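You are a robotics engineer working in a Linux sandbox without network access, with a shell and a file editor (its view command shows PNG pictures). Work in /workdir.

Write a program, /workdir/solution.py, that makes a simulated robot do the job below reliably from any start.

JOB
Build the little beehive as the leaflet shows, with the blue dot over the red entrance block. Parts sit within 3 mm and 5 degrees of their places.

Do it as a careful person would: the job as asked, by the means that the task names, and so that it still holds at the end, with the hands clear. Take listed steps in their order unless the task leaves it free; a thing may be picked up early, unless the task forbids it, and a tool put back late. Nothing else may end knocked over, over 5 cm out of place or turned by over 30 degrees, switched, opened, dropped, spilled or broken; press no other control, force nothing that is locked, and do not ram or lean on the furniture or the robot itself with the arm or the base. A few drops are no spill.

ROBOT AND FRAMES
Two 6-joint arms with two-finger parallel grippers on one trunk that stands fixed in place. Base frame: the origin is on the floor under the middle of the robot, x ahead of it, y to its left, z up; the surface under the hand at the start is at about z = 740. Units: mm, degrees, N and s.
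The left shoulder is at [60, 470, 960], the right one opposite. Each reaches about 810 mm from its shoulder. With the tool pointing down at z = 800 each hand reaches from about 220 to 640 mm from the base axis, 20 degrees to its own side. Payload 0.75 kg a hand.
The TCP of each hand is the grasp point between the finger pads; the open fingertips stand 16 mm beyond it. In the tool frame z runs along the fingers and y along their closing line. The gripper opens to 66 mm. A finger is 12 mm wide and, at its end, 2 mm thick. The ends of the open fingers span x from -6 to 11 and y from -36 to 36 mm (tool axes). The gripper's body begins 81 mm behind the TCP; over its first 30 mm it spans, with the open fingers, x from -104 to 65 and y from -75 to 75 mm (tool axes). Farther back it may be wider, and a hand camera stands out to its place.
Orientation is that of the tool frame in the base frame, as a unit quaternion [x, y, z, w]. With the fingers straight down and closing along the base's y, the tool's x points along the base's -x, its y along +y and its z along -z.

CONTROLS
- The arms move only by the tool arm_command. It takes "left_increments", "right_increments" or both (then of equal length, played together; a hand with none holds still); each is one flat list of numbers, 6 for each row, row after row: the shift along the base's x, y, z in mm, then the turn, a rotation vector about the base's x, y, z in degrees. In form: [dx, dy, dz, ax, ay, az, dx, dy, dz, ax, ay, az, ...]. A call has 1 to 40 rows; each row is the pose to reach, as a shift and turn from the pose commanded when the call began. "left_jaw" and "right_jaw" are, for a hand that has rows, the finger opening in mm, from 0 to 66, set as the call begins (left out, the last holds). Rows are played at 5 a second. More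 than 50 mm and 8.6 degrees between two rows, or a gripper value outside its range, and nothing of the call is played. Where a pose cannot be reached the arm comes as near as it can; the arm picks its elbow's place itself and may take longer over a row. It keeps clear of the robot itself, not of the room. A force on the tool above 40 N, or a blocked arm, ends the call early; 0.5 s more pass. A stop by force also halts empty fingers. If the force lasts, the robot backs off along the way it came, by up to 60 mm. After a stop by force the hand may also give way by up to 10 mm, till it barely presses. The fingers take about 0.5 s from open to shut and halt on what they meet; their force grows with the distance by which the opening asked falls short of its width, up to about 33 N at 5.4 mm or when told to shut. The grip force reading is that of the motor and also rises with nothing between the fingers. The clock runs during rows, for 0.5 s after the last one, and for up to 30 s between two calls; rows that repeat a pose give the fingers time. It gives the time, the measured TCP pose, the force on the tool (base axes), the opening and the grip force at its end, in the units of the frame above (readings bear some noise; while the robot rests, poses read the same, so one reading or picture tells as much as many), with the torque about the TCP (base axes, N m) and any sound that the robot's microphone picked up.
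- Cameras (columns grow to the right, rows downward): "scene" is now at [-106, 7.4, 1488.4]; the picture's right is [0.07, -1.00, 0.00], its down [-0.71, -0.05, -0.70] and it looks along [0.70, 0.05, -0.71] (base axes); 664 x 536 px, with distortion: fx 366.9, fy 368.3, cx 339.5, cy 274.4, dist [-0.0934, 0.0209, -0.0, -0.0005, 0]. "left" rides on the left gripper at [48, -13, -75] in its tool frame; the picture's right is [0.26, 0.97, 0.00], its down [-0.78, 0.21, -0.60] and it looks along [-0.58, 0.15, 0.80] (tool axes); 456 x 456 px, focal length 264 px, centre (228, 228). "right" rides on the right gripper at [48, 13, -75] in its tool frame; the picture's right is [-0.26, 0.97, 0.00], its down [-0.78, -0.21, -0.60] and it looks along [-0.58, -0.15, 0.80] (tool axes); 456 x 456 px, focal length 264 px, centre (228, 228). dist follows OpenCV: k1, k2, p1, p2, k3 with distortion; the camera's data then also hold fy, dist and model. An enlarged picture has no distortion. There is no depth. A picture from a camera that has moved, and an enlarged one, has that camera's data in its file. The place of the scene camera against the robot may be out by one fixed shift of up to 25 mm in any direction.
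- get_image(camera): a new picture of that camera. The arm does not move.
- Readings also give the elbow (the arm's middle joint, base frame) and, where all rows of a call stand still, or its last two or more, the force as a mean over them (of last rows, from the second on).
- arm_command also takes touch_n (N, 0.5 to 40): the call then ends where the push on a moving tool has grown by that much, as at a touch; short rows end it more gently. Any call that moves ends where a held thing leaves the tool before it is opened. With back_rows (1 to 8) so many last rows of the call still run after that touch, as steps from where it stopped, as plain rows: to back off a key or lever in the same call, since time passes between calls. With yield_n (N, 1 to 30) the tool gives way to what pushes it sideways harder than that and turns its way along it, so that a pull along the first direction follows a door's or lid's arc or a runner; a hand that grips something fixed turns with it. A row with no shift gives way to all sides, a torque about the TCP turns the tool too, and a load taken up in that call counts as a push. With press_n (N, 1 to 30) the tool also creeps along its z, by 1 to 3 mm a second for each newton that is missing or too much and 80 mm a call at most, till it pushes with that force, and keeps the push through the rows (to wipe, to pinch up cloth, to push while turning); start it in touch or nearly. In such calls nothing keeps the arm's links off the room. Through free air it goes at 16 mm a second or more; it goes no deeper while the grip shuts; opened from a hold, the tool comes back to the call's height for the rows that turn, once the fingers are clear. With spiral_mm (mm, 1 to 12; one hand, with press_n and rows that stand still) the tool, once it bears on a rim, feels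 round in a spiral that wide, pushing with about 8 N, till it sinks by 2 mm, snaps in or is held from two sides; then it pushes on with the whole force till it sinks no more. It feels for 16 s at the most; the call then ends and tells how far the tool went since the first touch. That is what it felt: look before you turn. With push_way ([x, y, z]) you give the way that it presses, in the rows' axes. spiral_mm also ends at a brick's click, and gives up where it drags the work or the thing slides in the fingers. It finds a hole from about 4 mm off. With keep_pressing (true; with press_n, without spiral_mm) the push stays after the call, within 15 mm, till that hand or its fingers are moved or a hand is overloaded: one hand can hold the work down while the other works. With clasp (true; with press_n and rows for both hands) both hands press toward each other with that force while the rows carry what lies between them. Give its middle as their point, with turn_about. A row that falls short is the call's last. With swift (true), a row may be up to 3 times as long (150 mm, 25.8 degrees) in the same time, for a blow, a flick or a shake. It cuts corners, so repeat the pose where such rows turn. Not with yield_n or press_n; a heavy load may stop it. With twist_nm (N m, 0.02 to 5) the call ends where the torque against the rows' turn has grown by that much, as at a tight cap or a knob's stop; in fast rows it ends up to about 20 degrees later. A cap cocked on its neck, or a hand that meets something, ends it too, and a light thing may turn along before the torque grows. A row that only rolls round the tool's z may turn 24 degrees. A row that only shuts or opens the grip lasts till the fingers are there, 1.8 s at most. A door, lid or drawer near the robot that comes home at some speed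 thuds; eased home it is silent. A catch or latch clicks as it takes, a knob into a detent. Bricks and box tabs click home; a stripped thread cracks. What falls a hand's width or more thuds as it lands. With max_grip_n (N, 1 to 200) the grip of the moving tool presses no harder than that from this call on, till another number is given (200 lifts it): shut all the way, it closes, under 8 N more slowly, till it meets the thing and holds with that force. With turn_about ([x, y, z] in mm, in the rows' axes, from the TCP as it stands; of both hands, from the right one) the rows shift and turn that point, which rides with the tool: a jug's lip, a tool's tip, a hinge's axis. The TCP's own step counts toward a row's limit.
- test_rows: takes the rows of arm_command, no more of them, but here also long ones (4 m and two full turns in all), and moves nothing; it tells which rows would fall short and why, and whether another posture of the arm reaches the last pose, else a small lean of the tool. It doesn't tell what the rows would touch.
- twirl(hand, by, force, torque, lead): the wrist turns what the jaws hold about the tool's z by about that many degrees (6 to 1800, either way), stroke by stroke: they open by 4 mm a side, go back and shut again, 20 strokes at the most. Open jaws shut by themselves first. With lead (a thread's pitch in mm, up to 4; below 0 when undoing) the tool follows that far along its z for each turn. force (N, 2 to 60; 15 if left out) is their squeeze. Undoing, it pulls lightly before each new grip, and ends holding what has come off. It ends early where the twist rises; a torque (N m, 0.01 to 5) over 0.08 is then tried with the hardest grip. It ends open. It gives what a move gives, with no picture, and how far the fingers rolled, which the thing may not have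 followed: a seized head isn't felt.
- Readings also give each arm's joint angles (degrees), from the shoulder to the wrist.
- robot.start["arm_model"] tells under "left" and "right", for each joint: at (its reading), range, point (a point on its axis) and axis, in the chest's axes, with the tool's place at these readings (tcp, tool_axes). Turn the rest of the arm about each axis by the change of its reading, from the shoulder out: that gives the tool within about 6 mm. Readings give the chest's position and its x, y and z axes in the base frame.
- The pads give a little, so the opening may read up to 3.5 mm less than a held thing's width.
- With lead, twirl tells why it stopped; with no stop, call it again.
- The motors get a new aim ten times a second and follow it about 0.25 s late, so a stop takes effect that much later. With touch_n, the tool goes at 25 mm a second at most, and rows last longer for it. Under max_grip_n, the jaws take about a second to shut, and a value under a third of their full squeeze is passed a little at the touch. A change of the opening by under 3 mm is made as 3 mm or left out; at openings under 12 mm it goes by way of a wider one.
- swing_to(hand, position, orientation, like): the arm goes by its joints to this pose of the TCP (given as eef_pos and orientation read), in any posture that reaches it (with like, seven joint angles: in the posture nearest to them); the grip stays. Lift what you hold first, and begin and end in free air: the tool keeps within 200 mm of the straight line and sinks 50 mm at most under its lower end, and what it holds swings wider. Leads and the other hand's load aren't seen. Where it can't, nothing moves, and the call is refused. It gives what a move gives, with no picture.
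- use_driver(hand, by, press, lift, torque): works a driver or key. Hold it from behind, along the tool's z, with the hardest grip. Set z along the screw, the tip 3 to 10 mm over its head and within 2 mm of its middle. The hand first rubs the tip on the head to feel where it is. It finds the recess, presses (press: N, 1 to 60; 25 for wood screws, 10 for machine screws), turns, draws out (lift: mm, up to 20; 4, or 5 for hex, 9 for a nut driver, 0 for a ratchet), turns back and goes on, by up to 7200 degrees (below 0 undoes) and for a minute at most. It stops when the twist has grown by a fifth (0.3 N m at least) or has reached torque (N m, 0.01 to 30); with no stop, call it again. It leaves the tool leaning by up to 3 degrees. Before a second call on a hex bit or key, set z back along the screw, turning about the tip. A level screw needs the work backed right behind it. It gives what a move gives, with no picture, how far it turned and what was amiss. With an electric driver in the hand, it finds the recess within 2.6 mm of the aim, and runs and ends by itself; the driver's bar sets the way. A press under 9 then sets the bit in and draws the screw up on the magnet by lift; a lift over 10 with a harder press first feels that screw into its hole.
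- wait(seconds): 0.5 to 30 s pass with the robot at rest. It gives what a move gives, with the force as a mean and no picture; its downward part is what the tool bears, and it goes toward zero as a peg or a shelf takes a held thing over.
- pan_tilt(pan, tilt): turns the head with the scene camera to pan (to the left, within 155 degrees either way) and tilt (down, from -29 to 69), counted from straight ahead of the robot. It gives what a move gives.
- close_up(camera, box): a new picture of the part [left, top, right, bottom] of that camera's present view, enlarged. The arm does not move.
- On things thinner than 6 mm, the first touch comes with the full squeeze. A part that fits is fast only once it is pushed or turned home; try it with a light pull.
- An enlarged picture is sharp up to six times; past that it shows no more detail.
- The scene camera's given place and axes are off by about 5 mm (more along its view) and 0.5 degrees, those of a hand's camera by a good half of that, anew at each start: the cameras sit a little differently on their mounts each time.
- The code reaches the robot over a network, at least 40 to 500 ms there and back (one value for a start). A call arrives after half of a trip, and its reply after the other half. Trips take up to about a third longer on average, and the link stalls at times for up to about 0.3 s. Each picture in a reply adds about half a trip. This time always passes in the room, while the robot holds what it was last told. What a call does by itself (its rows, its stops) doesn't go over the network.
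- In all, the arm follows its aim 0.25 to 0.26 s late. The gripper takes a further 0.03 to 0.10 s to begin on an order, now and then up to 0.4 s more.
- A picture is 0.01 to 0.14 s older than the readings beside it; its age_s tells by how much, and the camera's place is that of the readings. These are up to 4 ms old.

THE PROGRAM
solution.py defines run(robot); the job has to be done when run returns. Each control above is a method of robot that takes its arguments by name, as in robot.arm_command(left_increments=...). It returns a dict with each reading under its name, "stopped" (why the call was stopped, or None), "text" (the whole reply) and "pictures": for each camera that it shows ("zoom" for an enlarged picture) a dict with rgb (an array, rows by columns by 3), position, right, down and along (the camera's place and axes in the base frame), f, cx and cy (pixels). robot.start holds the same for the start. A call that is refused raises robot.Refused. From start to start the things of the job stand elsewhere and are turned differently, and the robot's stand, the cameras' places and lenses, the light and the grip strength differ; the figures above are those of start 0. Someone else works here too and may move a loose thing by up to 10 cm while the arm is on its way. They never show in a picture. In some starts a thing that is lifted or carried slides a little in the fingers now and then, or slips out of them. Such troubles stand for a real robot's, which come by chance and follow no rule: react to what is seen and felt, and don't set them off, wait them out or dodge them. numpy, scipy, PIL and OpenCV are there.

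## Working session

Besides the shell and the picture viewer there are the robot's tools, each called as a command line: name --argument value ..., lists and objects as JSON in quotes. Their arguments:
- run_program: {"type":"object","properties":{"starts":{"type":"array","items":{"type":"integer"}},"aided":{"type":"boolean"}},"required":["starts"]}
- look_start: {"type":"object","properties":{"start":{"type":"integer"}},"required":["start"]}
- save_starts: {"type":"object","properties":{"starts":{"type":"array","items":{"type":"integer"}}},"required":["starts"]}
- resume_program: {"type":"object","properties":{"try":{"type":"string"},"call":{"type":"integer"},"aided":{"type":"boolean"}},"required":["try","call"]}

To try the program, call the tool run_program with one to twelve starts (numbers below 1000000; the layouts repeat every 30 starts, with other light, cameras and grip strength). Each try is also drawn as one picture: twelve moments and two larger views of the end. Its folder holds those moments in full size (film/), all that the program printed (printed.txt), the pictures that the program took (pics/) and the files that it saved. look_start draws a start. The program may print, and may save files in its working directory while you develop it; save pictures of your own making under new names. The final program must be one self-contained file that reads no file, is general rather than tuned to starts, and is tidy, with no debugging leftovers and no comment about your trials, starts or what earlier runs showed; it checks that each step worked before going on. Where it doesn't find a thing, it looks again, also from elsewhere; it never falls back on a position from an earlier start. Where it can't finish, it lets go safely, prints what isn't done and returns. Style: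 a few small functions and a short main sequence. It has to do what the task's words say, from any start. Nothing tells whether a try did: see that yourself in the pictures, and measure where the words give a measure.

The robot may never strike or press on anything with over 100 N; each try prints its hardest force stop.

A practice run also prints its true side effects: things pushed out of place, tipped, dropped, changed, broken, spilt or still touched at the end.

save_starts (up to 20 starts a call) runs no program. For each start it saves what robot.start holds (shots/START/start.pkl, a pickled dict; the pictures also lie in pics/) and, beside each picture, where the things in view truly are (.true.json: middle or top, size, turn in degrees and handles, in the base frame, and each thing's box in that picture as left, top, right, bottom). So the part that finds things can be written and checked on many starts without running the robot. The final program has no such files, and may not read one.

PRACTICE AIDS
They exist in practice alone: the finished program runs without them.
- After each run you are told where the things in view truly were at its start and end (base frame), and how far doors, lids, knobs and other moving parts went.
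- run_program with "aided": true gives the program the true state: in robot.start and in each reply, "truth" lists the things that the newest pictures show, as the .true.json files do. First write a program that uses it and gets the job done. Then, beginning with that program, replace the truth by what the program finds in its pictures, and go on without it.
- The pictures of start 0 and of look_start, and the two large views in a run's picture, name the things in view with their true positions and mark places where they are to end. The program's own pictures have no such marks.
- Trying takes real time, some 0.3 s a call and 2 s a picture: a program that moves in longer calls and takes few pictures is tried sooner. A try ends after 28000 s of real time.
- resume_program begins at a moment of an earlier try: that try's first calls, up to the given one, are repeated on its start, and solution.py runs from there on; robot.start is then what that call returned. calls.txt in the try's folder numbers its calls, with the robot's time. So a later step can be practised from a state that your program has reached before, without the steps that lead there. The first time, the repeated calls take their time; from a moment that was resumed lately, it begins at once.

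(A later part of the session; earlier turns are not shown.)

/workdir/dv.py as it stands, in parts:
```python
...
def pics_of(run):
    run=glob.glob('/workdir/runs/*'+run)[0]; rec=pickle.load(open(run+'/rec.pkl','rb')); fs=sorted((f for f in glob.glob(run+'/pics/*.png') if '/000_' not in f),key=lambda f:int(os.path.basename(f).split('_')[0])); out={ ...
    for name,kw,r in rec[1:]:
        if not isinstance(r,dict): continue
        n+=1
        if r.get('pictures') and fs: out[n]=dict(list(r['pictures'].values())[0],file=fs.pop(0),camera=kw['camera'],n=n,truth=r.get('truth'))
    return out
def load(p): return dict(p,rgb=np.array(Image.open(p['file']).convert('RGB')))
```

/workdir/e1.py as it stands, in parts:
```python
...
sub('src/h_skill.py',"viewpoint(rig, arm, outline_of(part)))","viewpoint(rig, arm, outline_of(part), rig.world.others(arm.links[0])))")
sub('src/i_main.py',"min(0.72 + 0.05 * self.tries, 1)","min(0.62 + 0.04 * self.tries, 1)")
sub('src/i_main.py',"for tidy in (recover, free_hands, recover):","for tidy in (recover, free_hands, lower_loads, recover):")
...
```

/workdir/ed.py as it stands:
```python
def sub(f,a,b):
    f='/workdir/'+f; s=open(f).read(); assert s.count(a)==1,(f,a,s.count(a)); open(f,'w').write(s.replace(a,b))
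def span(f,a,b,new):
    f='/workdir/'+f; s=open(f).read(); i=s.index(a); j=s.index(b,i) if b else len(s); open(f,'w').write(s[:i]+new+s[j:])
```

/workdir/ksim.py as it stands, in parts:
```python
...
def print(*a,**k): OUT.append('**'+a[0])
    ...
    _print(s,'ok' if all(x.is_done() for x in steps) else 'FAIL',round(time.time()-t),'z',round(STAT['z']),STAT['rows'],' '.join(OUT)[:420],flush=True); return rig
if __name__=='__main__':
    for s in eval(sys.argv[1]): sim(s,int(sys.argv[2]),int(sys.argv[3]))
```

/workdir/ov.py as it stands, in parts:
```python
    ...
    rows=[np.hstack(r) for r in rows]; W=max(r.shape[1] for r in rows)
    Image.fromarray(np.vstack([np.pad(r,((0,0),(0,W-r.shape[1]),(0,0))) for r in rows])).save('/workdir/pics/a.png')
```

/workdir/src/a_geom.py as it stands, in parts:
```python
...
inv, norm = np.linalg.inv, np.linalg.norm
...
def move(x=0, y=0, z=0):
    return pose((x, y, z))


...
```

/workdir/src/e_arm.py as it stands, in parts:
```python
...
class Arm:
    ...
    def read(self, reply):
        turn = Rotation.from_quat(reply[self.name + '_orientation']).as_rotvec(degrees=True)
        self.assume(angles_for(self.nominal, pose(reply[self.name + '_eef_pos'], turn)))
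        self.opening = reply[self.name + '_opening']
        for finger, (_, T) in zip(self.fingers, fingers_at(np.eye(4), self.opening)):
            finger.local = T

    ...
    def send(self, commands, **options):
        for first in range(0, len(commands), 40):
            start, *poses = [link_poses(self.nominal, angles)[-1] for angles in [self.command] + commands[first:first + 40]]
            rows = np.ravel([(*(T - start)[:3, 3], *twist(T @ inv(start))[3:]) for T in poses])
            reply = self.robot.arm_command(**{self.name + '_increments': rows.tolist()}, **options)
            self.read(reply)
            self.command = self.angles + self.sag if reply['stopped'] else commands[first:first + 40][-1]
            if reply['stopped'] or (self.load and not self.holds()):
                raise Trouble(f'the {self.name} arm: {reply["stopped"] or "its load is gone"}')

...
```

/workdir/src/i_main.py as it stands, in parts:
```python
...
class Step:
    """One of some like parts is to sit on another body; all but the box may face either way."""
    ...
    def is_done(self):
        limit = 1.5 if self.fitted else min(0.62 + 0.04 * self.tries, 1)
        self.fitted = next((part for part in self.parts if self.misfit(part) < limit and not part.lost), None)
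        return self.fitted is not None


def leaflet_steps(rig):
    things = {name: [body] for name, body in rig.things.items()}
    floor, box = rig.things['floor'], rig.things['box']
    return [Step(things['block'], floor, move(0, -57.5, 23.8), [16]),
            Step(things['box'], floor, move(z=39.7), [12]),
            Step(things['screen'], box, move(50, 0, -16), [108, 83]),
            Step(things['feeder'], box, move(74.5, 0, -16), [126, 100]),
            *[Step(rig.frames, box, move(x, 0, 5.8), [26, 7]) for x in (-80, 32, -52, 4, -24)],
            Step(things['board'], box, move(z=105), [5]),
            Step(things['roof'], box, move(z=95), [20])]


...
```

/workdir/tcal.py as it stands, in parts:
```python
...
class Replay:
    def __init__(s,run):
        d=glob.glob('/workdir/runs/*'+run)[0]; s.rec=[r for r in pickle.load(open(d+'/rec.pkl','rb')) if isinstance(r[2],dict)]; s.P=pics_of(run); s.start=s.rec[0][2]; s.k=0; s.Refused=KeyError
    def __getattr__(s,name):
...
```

run_program --starts '[150,151,152,153,154,155,156,157,158,159,160,161]'

```text
start 150: the program ran to its end; ended at 1601 s after 737 calls; force stops 0; side effects: none; picture: runs/019_start150/film.png
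truly, at the start (base frame, mm): hive floor middle [481.0, 82.0, 766.0], turned -92.0 degrees; entrance block middle [620.0, 116.0, 748.0], turned 123.0 degrees; hive box middle [585.0, 387.0, 795.0], turned -92.0 degrees; queen screen middle [562.0, -317.0, 813.0], turned -98.0 degrees; bee feeder middle [433.0, -406.0, 797.0], turned -73.0 degrees; comb frame middle [592.0, -115.0, 803.0], turned -98.0 degrees; comb frame middle [586.0, -155.0, 803.0], turned -98.0 degrees; comb frame middle [580.0, -194.0, 803.0], turned -98.0 degrees; comb frame middle [574.0, -234.0, 803.0], turned -98.0 degrees; comb frame middle [568.0, -273.0, 803.0], turned -98.0 degrees; cover board middle [406.0, -189.0, 754.0], turned -87.0 degrees; hive roof middle [396.0, 354.0, 778.0], turned -97.0 degrees; comb rack middle [577.0, -214.0, 755.0], turned -98.0 degrees
truly, at the end (base frame, mm): hive floor middle [481.0, 80.0, 766.0], turned -93.0 degrees; entrance block middle [435.0, 82.0, 772.0], turned 87.0 degrees; hive box middle [492.0, 80.0, 835.0], turned -93.0 degrees; cover board middle [492.0, 81.0, 899.0], turned -92.0 degrees; hive roof middle [492.0, 80.0, 913.0], turned 87.0 degrees
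The hive is built.

start 151: the program ran to its end; ended at 912 s after 456 calls; force stops 0; side effects: none; picture: runs/019_start151/film.png
truly, at the start (base frame, mm): hive floor middle [426.0, 24.0, 766.0], turned -177.0 degrees; entrance block middle [253.0, 40.0, 748.0], turned 88.0 degrees; hive box middle [616.0, 345.0, 795.0], turned 168.0 degrees; queen screen middle [462.0, -383.0, 813.0], turned -91.0 degrees; bee feeder middle [441.0, -469.0, 797.0], turned 61.0 degrees; comb frame middle [467.0, -179.0, 803.0], turned -91.0 degrees; comb frame middle [466.0, -219.0, 803.0], turned -91.0 degrees; comb frame middle [465.0, -259.0, 803.0], turned -91.0 degrees; comb frame middle [464.0, -299.0, 803.0], turned -91.0 degrees; comb frame middle [463.0, -339.0, 803.0], turned -91.0 degrees; cover board middle [295.0, -244.0, 754.0], turned -88.0 degrees; hive roof middle [363.0, 340.0, 778.0], turned -88.0 degrees; comb rack middle [465.0, -279.0, 755.0], turned -91.0 degrees; beehive leaflet middle [676.0, -89.0, 873.0], turned -95.0 degrees
truly, at the end (base frame, mm): hive floor middle [427.0, 24.0, 766.0], turned -177.0 degrees; entrance block middle [426.0, 70.0, 772.0], turned 3.0 degrees; hive box middle [429.0, 13.0, 835.0], turned -177.0 degrees; cover board middle [429.0, 13.0, 899.0], turned -177.0 degrees; hive roof middle [429.0, 14.0, 913.0], turned -176.0 degrees
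The hive is built.

start 152: the program ran to its end; ended at 1420 s after 583 calls; force stops 0; side effects: none; picture: runs/019_start152/film.png
truly, at the start (base frame, mm): hive floor middle [473.0, 167.0, 766.0], turned -6.0 degrees; entrance block middle [327.0, 277.0, 748.0], turned -84.0 degrees; hive box middle [594.0, 389.0, 795.0], turned -93.0 degrees; queen screen middle [531.0, -176.0, 813.0], turned -98.0 degrees; bee feeder middle [486.0, -375.0, 797.0], turned -113.0 degrees; comb frame middle [558.0, 26.0, 803.0], turned -98.0 degrees; comb frame middle [553.0, -14.0, 803.0], turned -98.0 degrees; comb frame middle [547.0, -53.0, 803.0], turned -98.0 degrees; comb frame middle [542.0, -93.0, 803.0], turned -98.0 degrees; comb frame middle [537.0, -133.0, 803.0], turned -98.0 degrees; cover board middle [356.0, -70.0, 754.0], turned -95.0 degrees; hive roof middle [407.0, 462.0, 778.0], turned -89.0 degrees; comb rack middle [545.0, -73.0, 755.0], turned -98.0 degrees
truly, at the end (base frame, mm): hive floor middle [473.0, 167.0, 766.0], turned -6.0 degrees; entrance block middle [469.0, 121.0, 772.0], turned 174.0 degrees; hive box middle [475.0, 178.0, 835.0], turned -6.0 degrees; comb frame middle [395.0, 186.0, 837.0], turned 174.0 degrees; comb frame middle [479.0, 178.0, 837.0], turned -6.0 degrees; cover board middle [475.0, 179.0, 899.0], turned -6.0 degrees; hive roof middle [475.0, 178.0, 913.0], turned 174.0 degrees
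The hive is built.

start 153: the program ran to its end; ended at 1839 s after 679 calls; force stops 0; side effects: none; picture: runs/019_start153/film.png
truly, at the start (base frame, mm): hive floor middle [531.0, 180.0, 766.0], turned -102.0 degrees; entrance block middle [365.0, 168.0, 748.0], turned 120.0 degrees; hive box middle [629.0, 487.0, 795.0], turned -99.0 degrees; queen screen middle [565.0, -203.0, 813.0], turned -86.0 degrees; bee feeder middle [563.0, -291.0, 797.0], turned -68.0 degrees; comb frame middle [551.0, 1.0, 803.0], turned -86.0 degrees; comb frame middle [554.0, -39.0, 803.0], turned -86.0 degrees; comb frame middle [557.0, -79.0, 803.0], turned -86.0 degrees; comb frame middle [559.0, -119.0, 803.0], turned -86.0 degrees; comb frame middle [562.0, -159.0, 803.0], turned -86.0 degrees; cover board middle [379.0, -88.0, 754.0], turned -84.0 degrees; hive roof middle [433.0, 498.0, 778.0], turned -99.0 degrees; comb rack middle [558.0, -99.0, 755.0], turned -86.0 degrees
truly, at the end (base frame, mm): hive floor middle [531.0, 180.0, 766.0], turned -102.0 degrees; entrance block middle [485.0, 188.0, 772.0], turned -102.0 degrees; hive box middle [542.0, 177.0, 835.0], turned -102.0 degrees; comb frame middle [558.0, 254.0, 837.0], turned 78.0 degrees; cover board middle [542.0, 176.0, 899.0], turned -102.0 degrees; hive roof middle [542.0, 176.0, 913.0], turned -102.0 degrees
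Setback: the box is not where it was.
Setback: the left hand missed the screen.
The hive is built.

start 154: the program ran to its end; ended at 1467 s after 543 calls; force stops 0; side effects: none; picture: runs/019_start154/film.png
truly, at the start (base frame, mm): hive floor middle [438.0, 223.0, 766.0], turned -23.0 degrees; entrance block middle [259.0, 215.0, 748.0], turned -76.0 degrees; hive box middle [498.0, 492.0, 795.0], turned -86.0 degrees; queen screen middle [517.0, -166.0, 813.0], turned -81.0 degrees; bee feeder middle [337.0, -220.0, 797.0], turned 77.0 degrees; comb frame middle [487.0, 36.0, 803.0], turned -81.0 degrees; comb frame middle [493.0, -4.0, 803.0], turned -81.0 degrees; comb frame middle [499.0, -44.0, 803.0], turned -81.0 degrees; comb frame middle [505.0, -83.0, 803.0], turned -81.0 degrees; comb frame middle [511.0, -123.0, 803.0], turned -81.0 degrees; cover board middle [307.0, -31.0, 754.0], turned -89.0 degrees; hive roof middle [295.0, 514.0, 778.0], turned -87.0 degrees; comb rack middle [502.0, -63.0, 755.0], turned -81.0 degrees
truly, at the end (base frame, mm): hive floor middle [438.0, 223.0, 766.0], turned -23.0 degrees; entrance block middle [420.0, 180.0, 772.0], turned -24.0 degrees; hive box middle [443.0, 233.0, 835.0], turned -24.0 degrees; queen screen middle [489.0, 213.0, 825.0], turned -24.0 degrees; comb frame middle [370.0, 264.0, 837.0], turned 157.0 degrees; comb frame middle [473.0, 219.0, 837.0], turned 157.0 degrees; cover board middle [444.0, 232.0, 899.0], turned -24.0 degrees; hive roof middle [443.0, 232.0, 913.0], turned -23.0 degrees
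The hive is built.

start 155: the program ran to its end; ended at 1321 s after 552 calls; force stops 0; side effects: none; picture: runs/019_start155/film.png
truly, at the start (base frame, mm): hive floor middle [409.0, 118.0, 766.0], turned 84.0 degrees; entrance block middle [272.0, 53.0, 748.0], turned 73.0 degrees; hive box middle [478.0, 408.0, 795.0], turned -85.0 degrees; queen screen middle [536.0, -274.0, 813.0], turned -84.0 degrees; bee feeder middle [418.0, -360.0, 797.0], turned -12.0 degrees; comb frame middle [514.0, -71.0, 803.0], turned -84.0 degrees; comb frame middle [518.0, -111.0, 803.0], turned -84.0 degrees; comb frame middle [522.0, -151.0, 803.0], turned -84.0 degrees; comb frame middle [527.0, -190.0, 803.0], turned -84.0 degrees; comb frame middle [531.0, -230.0, 803.0], turned -84.0 degrees; cover board middle [367.0, -156.0, 754.0], turned -80.0 degrees; hive roof middle [276.0, 383.0, 778.0], turned -82.0 degrees; comb rack middle [524.0, -171.0, 755.0], turned -84.0 degrees
truly, at the end (base frame, mm): hive floor middle [409.0, 118.0, 766.0], turned 84.0 degrees; entrance block middle [456.0, 113.0, 772.0], turned 84.0 degrees; hive box middle [399.0, 118.0, 835.0], turned 84.0 degrees; comb frame middle [392.0, 39.0, 837.0], turned -95.0 degrees; cover board middle [399.0, 118.0, 899.0], turned -95.0 degrees; hive roof middle [399.0, 118.0, 913.0], turned 85.0 degrees
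The hive is built.

start 156: the program ran to its end; ended at 1522 s after 576 calls; force stops 0; side effects: none; picture: runs/019_start156/film.png
truly, at the start (base frame, mm): hive floor middle [391.0, 134.0, 766.0], turned -154.0 degrees; entrance block middle [639.0, 177.0, 748.0], turned -56.0 degrees; hive box middle [599.0, 447.0, 795.0], turned -81.0 degrees; queen screen middle [559.0, -237.0, 813.0], turned -84.0 degrees; bee feeder middle [531.0, -382.0, 797.0], turned 106.0 degrees; comb frame middle [537.0, -34.0, 803.0], turned -84.0 degrees; comb frame middle [541.0, -74.0, 803.0], turned -84.0 degrees; comb frame middle [545.0, -114.0, 803.0], turned -84.0 degrees; comb frame middle [550.0, -153.0, 803.0], turned -84.0 degrees; comb frame middle [554.0, -193.0, 803.0], turned -84.0 degrees; cover board middle [355.0, -154.0, 754.0], turned -98.0 degrees; hive roof middle [387.0, 463.0, 778.0], turned -74.0 degrees; comb rack middle [548.0, -134.0, 755.0], turned -84.0 degrees
truly, at the end (base frame, mm): hive floor middle [392.0, 133.0, 766.0], turned -154.0 degrees; entrance block middle [372.0, 175.0, 772.0], turned 26.0 degrees; hive box middle [397.0, 124.0, 835.0], turned -154.0 degrees; queen screen middle [352.0, 101.0, 825.0], turned 26.0 degrees; comb frame middle [469.0, 159.0, 837.0], turned 26.0 degrees; comb frame middle [368.0, 109.0, 837.0], turned 26.0 degrees; comb frame middle [445.0, 147.0, 837.0], turned 26.0 degrees; cover board middle [398.0, 124.0, 899.0], turned 26.0 degrees; hive roof middle [398.0, 123.0, 913.0], turned -154.0 degrees
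Setback: the board is not where it was.
The hive is built.

start 157: the program ran to its end; ended at 1526 s after 679 calls; force stops 0; side effects: none; picture: runs/019_start157/film.png
truly, at the start (base frame, mm): hive floor middle [440.0, 42.0, 766.0], turned -99.0 degrees; entrance block middle [277.0, 102.0, 748.0], turned -24.0 degrees; hive box middle [570.0, 286.0, 795.0], turned -96.0 degrees; queen screen middle [465.0, -326.0, 813.0], turned -97.0 degrees; bee feeder middle [322.0, -422.0, 797.0], turned 95.0 degrees; comb frame middle [490.0, -124.0, 803.0], turned -97.0 degrees; comb frame middle [485.0, -164.0, 803.0], turned -97.0 degrees; comb frame middle [480.0, -203.0, 803.0], turned -97.0 degrees; comb frame middle [475.0, -243.0, 803.0], turned -97.0 degrees; comb frame middle [470.0, -283.0, 803.0], turned -97.0 degrees; cover board middle [320.0, -195.0, 754.0], turned -90.0 degrees; hive roof middle [376.0, 366.0, 778.0], turned 76.0 degrees; comb rack middle [478.0, -223.0, 755.0], turned -97.0 degrees; beehive leaflet middle [737.0, -34.0, 873.0], turned -98.0 degrees
truly, at the end (base frame, mm): hive floor middle [498.0, 52.0, 766.0], turned -98.0 degrees; entrance block middle [452.0, 58.0, 772.0], turned 83.0 degrees; hive box middle [508.0, 50.0, 835.0], turned -98.0 degrees; comb frame middle [520.0, 128.0, 837.0], turned 82.0 degrees; comb frame middle [504.0, 17.0, 837.0], turned 82.0 degrees; comb frame middle [515.0, 101.0, 837.0], turned 82.0 degrees; cover board middle [509.0, 50.0, 899.0], turned 82.0 degrees; hive roof middle [509.0, 50.0, 913.0], turned -97.0 degrees
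Setback: the floor is not where it was.
The hive is built.

start 158: the program ran to its end; ended at 1505 s after 639 calls; force stops 0; side effects: none; picture: runs/019_start158/film.png
truly, at the start (base frame, mm): hive floor middle [447.0, 111.0, 766.0], turned -83.0 degrees; entrance block middle [286.0, 30.0, 748.0], turned -73.0 degrees; hive box middle [499.0, 400.0, 795.0], turned -83.0 degrees; queen screen middle [583.0, -273.0, 813.0], turned -68.0 degrees; bee feeder middle [560.0, -393.0, 797.0], turned 85.0 degrees; comb frame middle [508.0, -84.0, 803.0], turned -68.0 degrees; comb frame middle [523.0, -121.0, 803.0], turned -68.0 degrees; comb frame middle [538.0, -158.0, 803.0], turned -68.0 degrees; comb frame middle [552.0, -195.0, 803.0], turned -68.0 degrees; comb frame middle [567.0, -232.0, 803.0], turned -68.0 degrees; cover board middle [366.0, -195.0, 754.0], turned -77.0 degrees; hive roof middle [323.0, 365.0, 778.0], turned -79.0 degrees; comb rack middle [545.0, -177.0, 755.0], turned -68.0 degrees
truly, at the end (base frame, mm): hive floor middle [447.0, 110.0, 766.0], turned -83.0 degrees; entrance block middle [400.0, 104.0, 772.0], turned 97.0 degrees; hive box middle [457.0, 111.0, 835.0], turned -83.0 degrees; comb frame middle [448.0, 191.0, 837.0], turned 97.0 degrees; comb frame middle [455.0, 135.0, 837.0], turned 97.0 degrees; cover board middle [457.0, 112.0, 899.0], turned -83.0 degrees; hive roof middle [457.0, 112.0, 913.0], turned 97.0 degrees
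The hive is built.

start 159: the program ran to its end; ended at 1423 s after 588 calls; force stops 0; side effects: none; picture: runs/019_start159/film.png
truly, at the start (base frame, mm): hive floor middle [452.0, 141.0, 766.0], turned -179.0 degrees; entrance block middle [253.0, 49.0, 748.0], turned 67.0 degrees; hive box middle [579.0, 440.0, 795.0], turned 167.0 degrees; queen screen middle [437.0, -233.0, 813.0], turned -85.0 degrees; bee feeder middle [279.0, -370.0, 797.0], turned 91.0 degrees; comb frame middle [418.0, -30.0, 803.0], turned -85.0 degrees; comb frame middle [422.0, -70.0, 803.0], turned -85.0 degrees; comb frame middle [425.0, -110.0, 803.0], turned -85.0 degrees; comb frame middle [429.0, -150.0, 803.0], turned -85.0 degrees; comb frame middle [433.0, -190.0, 803.0], turned -85.0 degrees; cover board middle [257.0, -120.0, 754.0], turned -92.0 degrees; hive roof middle [327.0, 411.0, 778.0], turned -101.0 degrees; comb rack middle [427.0, -130.0, 755.0], turned -85.0 degrees; beehive leaflet middle [731.0, 71.0, 873.0], turned -90.0 degrees
truly, at the end (base frame, mm): hive floor middle [452.0, 141.0, 766.0], turned -179.0 degrees; hive box middle [452.0, 131.0, 835.0], turned -179.0 degrees; comb frame middle [532.0, 132.0, 837.0], turned -179.0 degrees; hive roof middle [453.0, 130.0, 913.0], turned -179.0 degrees
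Setback: the left arm: stopped in row 6 (left hand): the held thing left the tool; the commanded pose is now the measured one.
The hive is built.

start 160: the program ran to its end; ended at 1296 s after 584 calls; force stops 0; side effects: none; picture: runs/019_start160/film.png
truly, at the start (base frame, mm): hive floor middle [412.0, 45.0, 766.0], turned 78.0 degrees; entrance block middle [265.0, 12.0, 748.0], turned 58.0 degrees; hive box middle [588.0, 410.0, 795.0], turned 162.0 degrees; queen screen middle [555.0, -331.0, 813.0], turned -93.0 degrees; bee feeder middle [618.0, -441.0, 797.0], turned -4.0 degrees; comb frame middle [567.0, -127.0, 803.0], turned -93.0 degrees; comb frame middle [565.0, -167.0, 803.0], turned -93.0 degrees; comb frame middle [562.0, -207.0, 803.0], turned -93.0 degrees; comb frame middle [560.0, -247.0, 803.0], turned -93.0 degrees; comb frame middle [557.0, -287.0, 803.0], turned -93.0 degrees; cover board middle [354.0, -256.0, 754.0], turned -93.0 degrees; hive roof middle [353.0, 331.0, 778.0], turned -92.0 degrees; comb rack middle [561.0, -227.0, 755.0], turned -93.0 degrees; beehive leaflet middle [767.0, 42.0, 873.0], turned -91.0 degrees
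truly, at the end (base frame, mm): hive floor middle [412.0, 45.0, 766.0], turned 78.0 degrees; entrance block middle [457.0, 35.0, 772.0], turned 78.0 degrees; hive box middle [401.0, 47.0, 835.0], turned 78.0 degrees; comb frame middle [409.0, 79.0, 837.0], turned 78.0 degrees; cover board middle [401.0, 48.0, 899.0], turned 78.0 degrees; hive roof middle [401.0, 48.0, 913.0], turned 78.0 degrees
The hive is built.

start 161: the program ran to its end; ended at 1418 s after 580 calls; force stops 0; side effects: none; picture: runs/019_start161/film.png
truly, at the start (base frame, mm): hive floor middle [483.0, 154.0, 766.0], turned 2.0 degrees; entrance block middle [306.0, 245.0, 748.0], turned 43.0 degrees; hive box middle [526.0, 436.0, 795.0], turned -89.0 degrees; queen screen middle [489.0, -178.0, 813.0], turned -93.0 degrees; bee feeder middle [619.0, -249.0, 797.0], turned -62.0 degrees; comb frame middle [500.0, 25.0, 803.0], turned -93.0 degrees; comb frame middle [498.0, -15.0, 803.0], turned -93.0 degrees; comb frame middle [496.0, -55.0, 803.0], turned -93.0 degrees; comb frame middle [493.0, -95.0, 803.0], turned -93.0 degrees; comb frame middle [491.0, -135.0, 803.0], turned -93.0 degrees; cover board middle [334.0, -97.0, 754.0], turned -91.0 degrees; hive roof middle [340.0, 436.0, 778.0], turned -86.0 degrees; comb rack middle [494.0, -75.0, 755.0], turned -93.0 degrees
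truly, at the end (base frame, mm): hive floor middle [483.0, 154.0, 766.0], turned 2.0 degrees; entrance block middle [484.0, 107.0, 772.0], turned -179.0 degrees; hive box middle [483.0, 165.0, 835.0], turned 2.0 degrees; bee feeder middle [558.0, 168.0, 821.0], turned -178.0 degrees; comb frame middle [404.0, 163.0, 837.0], turned -178.0 degrees; comb frame middle [515.0, 166.0, 837.0], turned -179.0 degrees; cover board middle [484.0, 165.0, 899.0], turned 2.0 degrees; hive roof middle [484.0, 165.0, 913.0], turned -179.0 degrees
The hive is built.
```

```bash
cd /workdir; cat > t3.py <<'EOF'
import pickle,glob,sys,numpy as np
np.set_printoptions(precision=1,suppress=True,linewidth=200)
def rel(t,b,yaw):
    y=np.radians(yaw); R=np.array([[np.cos(y),np.sin(y),0],[-np.sin(y),np.cos(y),0],[0,0,1]]); return R@(np.array(t['centre'])-b['centre'])
for d in sys.argv[1:]:
    rec=pickle.load(open(f'runs/{d}/rec.pkl','rb')); last=None; print(d)
    for n,(name,kw,r) in enumerate(rec):
        if isinstance(r,dict) and r.get('truth') and r.get('pictures'):
            T=r['truth']; T=T['things'] if isinstance(T,dict) else T; N={t['name'].split()[-1]:t for t in T}
            if 'feeder' in N and 'box' in N:
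                v=rel(N['feeder'],N['box'],N['box']['yaw'])-(74.5,0,-14); key=(N['feeder']['centre'],N['box']['centre'],N['box']['yaw'])
                if key!=last and np.linalg.norm(v)<10: print('  ',n,v,key)
                last=key
EOF
python t3.py 017_start135 017_start130 016_start98 016_start101; grep -E 'SEATED|CENTRE|END (feeder|box)' runs/017_start135/log.txt | cut -c1-200
```

```text
017_start135
   250 [-2.5  0.5  0. ] ([307.0, 181.0, 821.0], [378.0, 169.0, 835.0], 170.0)
   491 [-3.5  0.3  0. ] ([307.0, 181.0, 821.0], [377.0, 169.0, 835.0], 170.0)
017_start130
   198 [ 1.4 -1.2  0. ] ([418.0, 121.0, 821.0], [401.0, 47.0, 835.0], 78.0)
   235 [ 2.4 -1.   0. ] ([418.0, 121.0, 821.0], [401.0, 46.0, 835.0], 78.0)
   307 [ 2.2 -0.1  0. ] ([418.0, 121.0, 821.0], [402.0, 46.0, 835.0], 78.0)
016_start98
   257 [0.3 1.9 0. ] ([468.0, 37.0, 821.0], [457.0, 111.0, 835.0], -83.0)
   314 [1.3 1.8 0. ] ([467.0, 38.0, 821.0], [456.0, 113.0, 835.0], -83.0)
   486 [0.3 1.9 0. ] ([467.0, 38.0, 821.0], [456.0, 112.0, 835.0], -83.0)
   541 [1.3 1.8 0. ] ([467.0, 38.0, 821.0], [456.0, 113.0, 835.0], -83.0)
016_start101
   242 [ 0.5 -0.3  0. ] ([557.0, 165.0, 821.0], [482.0, 164.0, 835.0], 1.0)
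   277 [-0.5 -2.6  0. ] ([556.0, 165.0, 821.0], [482.0, 165.0, 835.0], 2.0)
   312 [-1.5 -1.3  0. ] ([557.0, 165.0, 821.0], [484.0, 165.0, 835.0], 1.0)
  65   188 SEATED block aside [-0.2  0.5  0.5  0.2  0.1 -0.5] TRUE d=[-15.2   1.5  -0.2] yaw 2.0 tilt 0 z [740.0, 755.0]
  98   251 SEATED block True [-0.5  0.2  0.3 -0.2  0.8 -0. ] TRUE d=[-16.3   2.1   0. ] yaw -10.0 tilt 0 z [764.0, 779.0]
 130   319 SEATED box True [-0.9 -0.   0.2 -0.1  0.2  0. ] TRUE d=[-16.5   2.1  -0.1] yaw 170.0 tilt 0 z [780.0, 890.0]
 187   463   CENTRE screen 1 [ 1.4 -0.7  0.1] [ 1.  -0.5  0.2]
 192   467 SEATED screen True [ 0.6  0.1  0.4 -0.   0.5 -0.1] TRUE d=[-16.3   1.3   0.1] yaw -10.0 tilt 0 z [764.0, 887.0]
 247   586   CENTRE feeder 1 [ 0.9 -0.9  0.8] [ 0.9 -0.6  0.6]
 252   590 SEATED feeder True [ 1.8 -0.2 -0.1 -0.   0.3  0. ] TRUE d=[-16.3   1.4   0.9] yaw -10.0 tilt 0 z [764.0, 878.0]
 310   722 SEATED frame True [ 0.4 -0.4  0.2 -0.1  0.   0.5] TRUE d=[-16.6   2.4   0.4] yaw -10.0 tilt 0 z [786.0, 888.0]
 346   818 SEATED frame True [ 0.6  1.2  0.3  0.  -0.1 -0.3] TRUE d=[-16.7   1.4   0.3] yaw -10.0 tilt 0 z [786.0, 888.0]
 393   938   CENTRE frame 2 [ 1.  -1.1  0.3] [ 0.6 -0.3  0.5]
 398   942 SEATED frame True [ 0.7  0.3  0.2 -0.1  0.  -0.1] TRUE d=[10.8 -3.4  0.3] yaw -10.0 tilt 0 z [786.0, 888.0]
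 439  1046 SEATED frame True [ 0.2  1.2  0.3  0.  -0.  -0.3] TRUE d=[-16.7   2.6   0.2] yaw -10.0 tilt 0 z [786.0, 888.0]
 488  1168   CENTRE frame 2 [ 0.9 -1.3  0.3] [ 0.3 -0.5  0.6]
 493  1172 SEATED frame True [ 1.3  0.1  0.2 -0.1 -0.4  0. ] TRUE d=[10.4 -2.2  0.2] yaw -10.0 tilt 0 z [786.0, 888.0]
 527  1253 SEATED board True [ 0.4 -0.3  0.2 -0.   0.3  0.2] TRUE d=[-15.8   1.7   0. ] yaw -10.0 tilt 0 z [885.0, 913.0]
 560  1327 SEATED roof True [-0.4  0.1 -0.3 -0.2 -0.   0.3] TRUE d=[-16.3   2.4   0.5] yaw 170.0 tilt 0 z [875.0, 951.0]
 570  1358 END feeder [322.8 179.7 763.8] [  0.   -0.  -10.5] rel [71.7  0.1 23.7] [   0.1    0.  -179.9]
 570  1358 END box [394.1 166.6 779.9] [  0.    0.1 169.4] rel [-0.8 -0.1 39.7] [-0.1  0.1  0. ]
```

```bash
cd /workdir && cat > t3.py <<'EOF'
import re,glob,sys,numpy as np
np.set_printoptions(precision=1,suppress=True,linewidth=200)
g=lambda l:[np.array(x.replace(',',' ').split(),float) for x in re.findall(r'\[([^\]]*)\]',l)]
part=sys.argv[1]
for p in sys.argv[2:]:
  for d in sorted(glob.glob(f'runs/{p}*')):
    for l in open(d+'/log.txt'):
        if f'> place {part}' in l: G=re.sub(' +',' ',l[l.index('V('):].strip()); k=0
        if f'SINK {part} True' in l: first=pre=g(l)[2][:3]
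        if f'CENTRE {part}' in l: pre=g(l)[1]; k=l.split()[4]
        if f'SEATED {part}' in l and 'aside' not in l: post=g(l)[0][:3]; print(d[5:],l.split()[0],G,first,k,pre,post,'shift',(post-pre)[:2],round(np.linalg.norm(post),1))
EOF
python t3.py feeder 015 016 017
```

```text
015_start57 244 V(left 0.3 G(4,[ 0. 0. 104.],tilt 0,side 0)) [-1.7  1.9  0. ] 1 [-0.3  1.   0. ] [ 0.   0.8 -0.1] shift [ 0.3 -0.2] 0.8
015_start58 203 V(right 1.1 G(4,[ 6. 0. 106.],tilt 20,side 0)) [-0.3 -1.4  0.5] 0 [-0.3 -1.4  0.5] [ 0.8 -0.7 -0.1] shift [1.1 0.7] 1.1
015_start59 227 V(left 0.4 G(4,[ 0. 0. 104.],tilt 10,side 0)) [-2.2 -2.2  0. ] 3 [-1.  -0.5  1.6] [-0.7 -0.4 -0.1] shift [0.3 0.1] 0.8
015_start64 567 V(left 0.9 G(4,[ 0. 0. 104.],tilt -10,side 0)) [ 3.  -1.2  0.5] 1 [0.9 0.5 0.8] [ 0.3  0.2 -0.1] shift [-0.6 -0.3] 0.4
015_start69 244 V(left 0.5 G(4,[ -6. 0. 106.],tilt 0,side 0)) [-1.   0.1  0. ] 0 [-1.   0.1  0. ] [-0.6  0.  -0. ] shift [ 0.4 -0.1] 0.6
015_start73 249 V(left 0.4 G(4,[ 0. 0. 104.],tilt 10,side 0)) [-0.1 -0.2  0.6] 0 [-0.1 -0.2  0.6] [ 0.2 -0.1  0. ] shift [0.3 0.1] 0.2
015_start79 199 V(right 1.1 G(4,[ 6. 0. 106.],tilt 20,side 0)) [ 1.  -0.1  0.7] 0 [ 1.  -0.1  0.7] [ 0.8  0.1 -0.1] shift [-0.2  0.2] 0.8
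015_start80 293 V(left 0.2 G(4,[ 0. 0. 104.],tilt 10,side 0)) [2.7 5.6 1.3] 4 [1.9 1.3 2.5] [ 2.4 -0.5 -0.1] shift [ 0.5 -1.8] 2.5
015_start81 242 V(right 1.3 G(4,[ 6. 0. 106.],tilt 20,side 0)) [ 2.5 -0.7  0.6] 2 [ 0.3 -0.1  0.5] [ 0.3  0.1 -0. ] shift [0.  0.2] 0.3
015_start83 237 V(left 1.0 G(4,[ 0. 0. 104.],tilt 10,side 0)) [ 2.2 -1.8  0.4] 3 [ 0.8 -0.3  0.4] [-2.2 -0.2  0.1] shift [-3.   0.1] 2.2
015_start84 237 V(left 1.2 G(4,[ 6. 0. 106.],tilt 0,side 0)) [-1.2  1.8  0.5] 3 [-1.1  0.7  0.3] [-1.2  0.3 -0. ] shift [-0.1 -0.4] 1.2
015_start85 219 V(right 2.9 G(4,[ 6. 0. 108.5],tilt 25,side 0)) [ 5.8 -2.2  0.1] 3 [0.4 0.5 1.2] [ 1.9 -0.5  0. ] shift [ 1.5 -1. ] 2.0
016_start101 244 V(left 0.8 G(4,[ 0. 0. 104.],tilt 10,side 0)) [-1.7  1.2  0.7] 2 [-0.1  0.9  1.3] [0.8 0.7 0.2] shift [ 0.9 -0.2] 1.1
016_start103 234 V(left 0.4 G(4,[ 0. 0. 104.],tilt 10,side 0)) [-0.2  1.   0.2] 0 [-0.2  1.   0.2] [ 0.1  0.7 -0. ] shift [ 0.3 -0.3] 0.7
016_start104 223 V(right 1.1 G(4,[ -6. 0. 106.],tilt 10,side 0)) [-2.1  0.3  0.5] 3 [-0.8  0.8  0.6] [-0.6  0.8  0. ] shift [0.2 0. ] 1.0
016_start106 180 V(right 0.9 G(4,[ 0. 0. 104.],tilt 0,side 0)) [0.7 1.1 0.5] 0 [0.7 1.1 0.5] [0.2 1.  0.1] shift [-0.5 -0.1] 1.0
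016_start107 197 V(right 1.2 G(4,[ -6. 0. 106.],tilt 20,side 0)) [-2.6  1.1  0.5] 3 [-0.   0.5  0.6] [-0.8  0.1 -0. ] shift [-0.8 -0.4] 0.8
016_start112 285 V(right 1.6 G(4,[ -6. 0. 106.],tilt 20,side 0)) [-2.6  0.6  0.4] 1 [-0.3 -0.   0.2] [ 0.3 -0.  -0.1] shift [0.6 0. ] 0.3
016_start115 199 V(right 2.8 G(4,[ -6. 0. 108.5],tilt 25,side 0)) [-0.8  0.3  0.2] 0 [-0.8  0.3  0.2] [-1.  -0.1 -0.1] shift [-0.2 -0.4] 1.0
016_start91 202 V(right 0.9 G(4,[ 0. 0. 104.],tilt -10,side 0)) [2.6 0.9 0.5] 3 [ 0.4 -0.3  0.7] [ 0.8 -0.1  0. ] shift [0.4 0.2] 0.8
016_start94 238 V(left 0.5 G(4,[ 0. 0. 104.],tilt -10,side 0)) [1.7 0.3 0.4] 1 [ 0.3 -0.2  0.5] [ 0.7 -0.1 -0. ] shift [0.4 0.1] 0.7
016_start96 216 V(right 1.2 G(4,[ 6. 0. 106.],tilt 20,side 0)) [1.3 1.8 0.5] 1 [1.1 0.4 0.3] [1.7 0.6 0.2] shift [0.6 0.2] 1.8
016_start98 259 V(left 0.9 G(4,[ 0. 0. 104.],tilt 10,side 0)) [-2.3 -0.8  0.3] 3 [-0.6 -0.9  0.1] [-0.5 -1.3 -0. ] shift [ 0.1 -0.4] 1.4
016_start99 228 V(left 0.5 G(4,[ 6. 0. 106.],tilt 0,side 0)) [-0.5  1.   0.1] 0 [-0.5  1.   0.1] [ 0.   0.6 -0.1] shift [ 0.5 -0.4] 0.6
017_start120 218 V(right 2.4 G(4,[ 6. 0. 108.5],tilt 25,side 0)) [1.7 1.2 1.6] 3 [ 1.4 -0.5  2.6] [ 2.8 -1.3 -0.1] shift [ 1.4 -0.8] 3.1
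017_start120 268 V(right 2.4 G(4,[ 6. 0. 108.5],tilt 25,side 0)) [ 2.3 -1.5  1.1] 1 [ 0.4 -1.2  2.2] [ 1.3 -1.6 -0.1] shift [ 0.9 -0.4] 2.1
017_start122 251 V(left 1.6 G(4,[ -6. 0. 108.5],tilt -5,side 0)) [ 2.4 -1.8 -0.1] 3 [0.6 0.7 0.1] [ 0.6  1.  -0.1] shift [0.  0.3] 1.2
017_start123 243 V(left 1.1 G(4,[ 6. 0. 106.],tilt 20,side 0)) [0.6 1.3 0.1] 1 [0.3 1.1 0.2] [ 0.3  1.1 -0.2] shift [0. 0.] 1.2
017_start125 218 V(left 0.5 G(4,[ -6. 0. 106.],tilt 0,side 0)) [ 0.5 -0.1  0.1] 0 [ 0.5 -0.1  0.1] [ 0.2 -0.3 -0.1] shift [-0.3 -0.2] 0.4
017_start127 179 V(right 0.9 G(4,[ 0. 0. 104.],tilt -10,side 0)) [ 0.4 -1.   0.7] 0 [ 0.4 -1.   0.7] [ 0.4 -0.8 -0.1] shift [0.  0.2] 0.9
017_start130 200 V(right 3.9 G(4,[ 6. 0. 108.5],tilt -35,side 0)) [ 2.4 -0.9  0.3] 1 [ 0.8 -0.6  0.2] [ 1.4 -0.8 -0.1] shift [ 0.6 -0.2] 1.6
017_start132 183 V(right 1.2 G(4,[ -6. 0. 106.],tilt 20,side 0)) [-3.   1.2  0.5] 2 [-0.4  0.8  0.5] [-0.8  0.9 -0.1] shift [-0.4  0.1] 1.2
017_start135 252 V(left 0.4 G(4,[ -6. 0. 106.],tilt 0,side 0)) [ 1.  -1.   0.8] 1 [ 0.9 -0.6  0.6] [ 1.8 -0.2 -0.1] shift [0.9 0.4] 1.8
017_start138 254 V(right 0.9 G(4,[ 0. 0. 104.],tilt -10,side 0)) [-1.   1.7  0.3] 2 [-0.2  0.6 -0.1] [-0.8  0.4  0. ] shift [-0.6 -0.2] 0.9
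017_start146 215 V(right 0.7 G(4,[ -6. 0. 106.],tilt 20,side 0)) [-3.5  1.7  0.2] 3 [-0.6  0.5  0.8] [-0.7  0.5 -0.2] shift [-0.1  0. ] 0.9
017_start36 209 V(right 1.2 G(4,[ -6. 0. 106.],tilt 20,side 0)) [-2.  -0.2  0.1] 2 [-1.2  0.3  0.8] [-0.5  0.5 -0. ] shift [0.7 0.2] 0.7
017_start46 196 V(right 0.9 G(4,[ 0. 0. 104.],tilt 0,side 0)) [-0.6 -0.5  0.5] 0 [-0.6 -0.5  0.5] [-0.5 -0.1  0.1] shift [0.1 0.4] 0.5
```

```bash
cd /workdir && cat > endp.py <<'EOF'
import re,glob,sys,numpy as np
np.set_printoptions(precision=1,suppress=True,linewidth=200)
g=lambda l:[np.array(x.replace(',',' ').split(),float) for x in re.findall(r'\[([^\]]*)\]',l)]
A={}
for p in sys.argv[1:]:
  for d in sorted(glob.glob(f'runs/{p}*')):
    if 'is built' not in open(d+'/printed.txt').read(): continue
    for l in open(d+'/log.txt'):
        if ' END ' in l and l.split()[3] not in('leaflet','rack','floor'):
            k=l.split()[3]; v=g(l)[2]
            n=dict(block=(0,-57.5,23.8),box=(0,0,39.7),screen=(50,0,23.7),feeder=(74.5,0,23.7),board=(0,0,144.7),roof=(0,0,134.7),frame=(-80+28*round((v[0]+80)/28),0,45.5))[k]
            A.setdefault(k,[]).append(v-n)
for k,v in A.items(): v=np.array(v); print(k,len(v),'mean',v.mean(0),'min',v.min(0),'max',v.max(0),'worst',np.sort(np.linalg.norm(v[:,:2],axis=1))[::-1][:8])
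EOF
python endp.py 015 016 017
```

```text
roof 34 mean [ 0.1  0.1 -0.8] min [-1.5 -1.4 -1.3] max [ 1.6  1.8 -0.3] worst [2.3 1.7 1.6 1.6 1.6 1.5 1.5 1.4]
feeder 34 mean [-0.3  0.5 -0.2] min [-3.5 -1.5 -0.5] max [2.2 2.2 0.4] worst [3.7 2.8 2.6 2.3 2.2 2.1 2.  2. ]
box 34 mean [ 0.1  0.2 -0.2] min [-0.8 -0.7 -0.4] max [0.7 0.9 0. ] worst [1.  1.  0.9 0.9 0.9 0.9 0.8 0.8]
board 34 mean [0.1 0.1 0.1] min [-1.1 -0.9 -0.3] max [1.5 1.3 0.4] worst [1.7 1.6 1.5 1.4 1.3 1.2 1.2 1.1]
block 34 mean [-0.1  0.  -0.2] min [-1.1 -1.3 -1.1] max [1.1 1.  0.6] worst [1.4 1.4 1.3 1.2 1.2 1.2 1.1 1.1]
screen 34 mean [0.3 0.3 0.1] min [-1.6 -1.3 -0.3] max [2.6 1.2 0.4] worst [2.8 2.7 2.6 1.9 1.6 1.6 1.4 1.3]
frame 170 mean [0.2 0.4 0. ] min [-2.4 -1.3 -0.3] max [2.4 1.9 0.3] worst [2.5 2.4 2.4 2.  2.  2.  2.  1.9]
```

```bash
cd /workdir && python - <<'EOF'
from ed import *
sub('src/i_main.py',"Step(things['feeder'], box, move(74.5, 0, -16), [126, 100])","Step(things['feeder'], floor, move(74.4, 0, 23.7), [126, 100])")
sub('src/i_main.py',"min(0.62 + 0.04 * self.tries, 1)","min(0.48 + 0.05 * self.tries, 1)")
EOF
head -5 runs/019_start153/calls.txt; grep -n wait runs/019_start153/calls.txt | head; ls runs/019_start153/pics | sed -n '1,12p'; ls runs/019_start153/pics | wc -l
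```

```text
1 2.2 s swing_to
2 4.7 s swing_to
3 6.3 s pan_tilt
4 6.8 s get_image
5 7.6 s close_up
70:70 233.2 s wait
71:71 234.8 s wait
153:153 440.1 s wait
154:154 441.7 s wait
672:672 1815.9 s wait
673:673 1817.5 s wait
678:678 1837.6 s wait
679:679 1839.2 s wait
000_left.json
000_left.png
000_right.json
000_right.png
000_scene.json
000_scene.png
005_scene.json
005_scene.png
006_zoom.json
006_zoom.png
007_zoom.json
007_zoom.png
476
```

```bash
cd /workdir && cat > pv.py <<'EOF'
# pv.py run from to [cols] : pictures of an unlogged run by call number
import sys,glob,os,cv2,numpy as np
def pics(run):
    d=glob.glob('/workdir/runs/*'+run)[0]
    fs=sorted((f for f in glob.glob(d+'/pics/*.png') if '/000_' not in f),key=lambda f:int(os.path.basename(f).split('_')[0]))
    ns=[int(l.split()[0]) for l in open(d+'/calls.txt') if l.split()[-1] in('get_image','close_up')]
    return dict(zip(ns,fs))
def mont(L,h=330,W=1700):
    ims=[]
    for n,f in L:
        im=cv2.imread(f); im=cv2.resize(im,(im.shape[1]*h//len(im),h),interpolation=cv2.INTER_AREA); cv2.putText(im,str(n),(4,16),0,.55,(0,255,255),1,cv2.LINE_AA); ims.append(im)
    rows=[[]]
    for i in ims:
        if sum(c.shape[1] for c in rows[-1])+i.shape[1]>W: rows.append([])
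        rows[-1].append(i)
    rows=[np.hstack(r) for r in rows]; W=max(r.shape[1] for r in rows)
    cv2.imwrite('/workdir/pics/a.png',np.vstack([np.pad(r,((0,0),(0,W-r.shape[1]),(0,0))) for r in rows]))
if __name__=='__main__':
    mont([(n,f) for n,f in pics(sys.argv[1]).items() if int(sys.argv[2])<=n<=int(sys.argv[3])])
EOF
sed -n '120,200p' runs/019_start153/calls.txt | tr '\n' ';' | sed 's/arm_command/A/g; s/close_up/C/g'; python pv.py 019_start153 135 175
```

```text
120 364.3 s A;121 366.7 s A;122 368.2 s A;123 368.8 s C;124 369.6 s C;125 373.1 s A;126 374.5 s A;127 375.0 s C;128 375.7 s C;129 379.0 s A;130 380.6 s A;131 383.8 s A;132 393.7 s A;133 399.7 s A;134 400.2 s C;135 401.0 s C;136 413.6 s A;137 415.4 s A;138 416.0 s C;139 416.8 s C;140 420.5 s A;141 421.1 s C;142 421.9 s C;143 425.1 s A;144 426.6 s A;145 428.1 s A;146 429.6 s A;147 431.1 s A;148 432.5 s A;149 433.9 s A;150 435.3 s A;151 436.8 s A;152 438.5 s A;153 440.1 s wait;154 441.7 s wait;155 443.3 s A;156 446.1 s A;157 453.6 s A;158 454.2 s C;159 461.3 s A;160 461.9 s C;161 462.7 s C;162 470.6 s A;163 472.3 s A;164 472.8 s C;165 473.5 s C;166 476.3 s A;167 476.9 s C;168 477.6 s C;169 480.2 s A;170 481.8 s A;171 483.2 s A;172 484.6 s A;173 486.1 s A;174 487.8 s A;175 489.4 s A;176 492.3 s A;177 500.2 s A;178 506.8 s A;179 515.9 s A;180 517.4 s A;181 519.0 s A;182 519.5 s C;183 520.3 s C;184 521.0 s C;185 523.5 s A;186 525.0 s A;187 527.9 s A;188 528.4 s C;189 529.3 s C;190 530.0 s C;191 533.2 s A;192 534.6 s A;193 536.7 s A;194 539.2 s A;195 541.2 s A;196 543.8 s A;197 546.5 s A;198 549.3 s A;199 552.0 s A;200 554.4 s A;
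```

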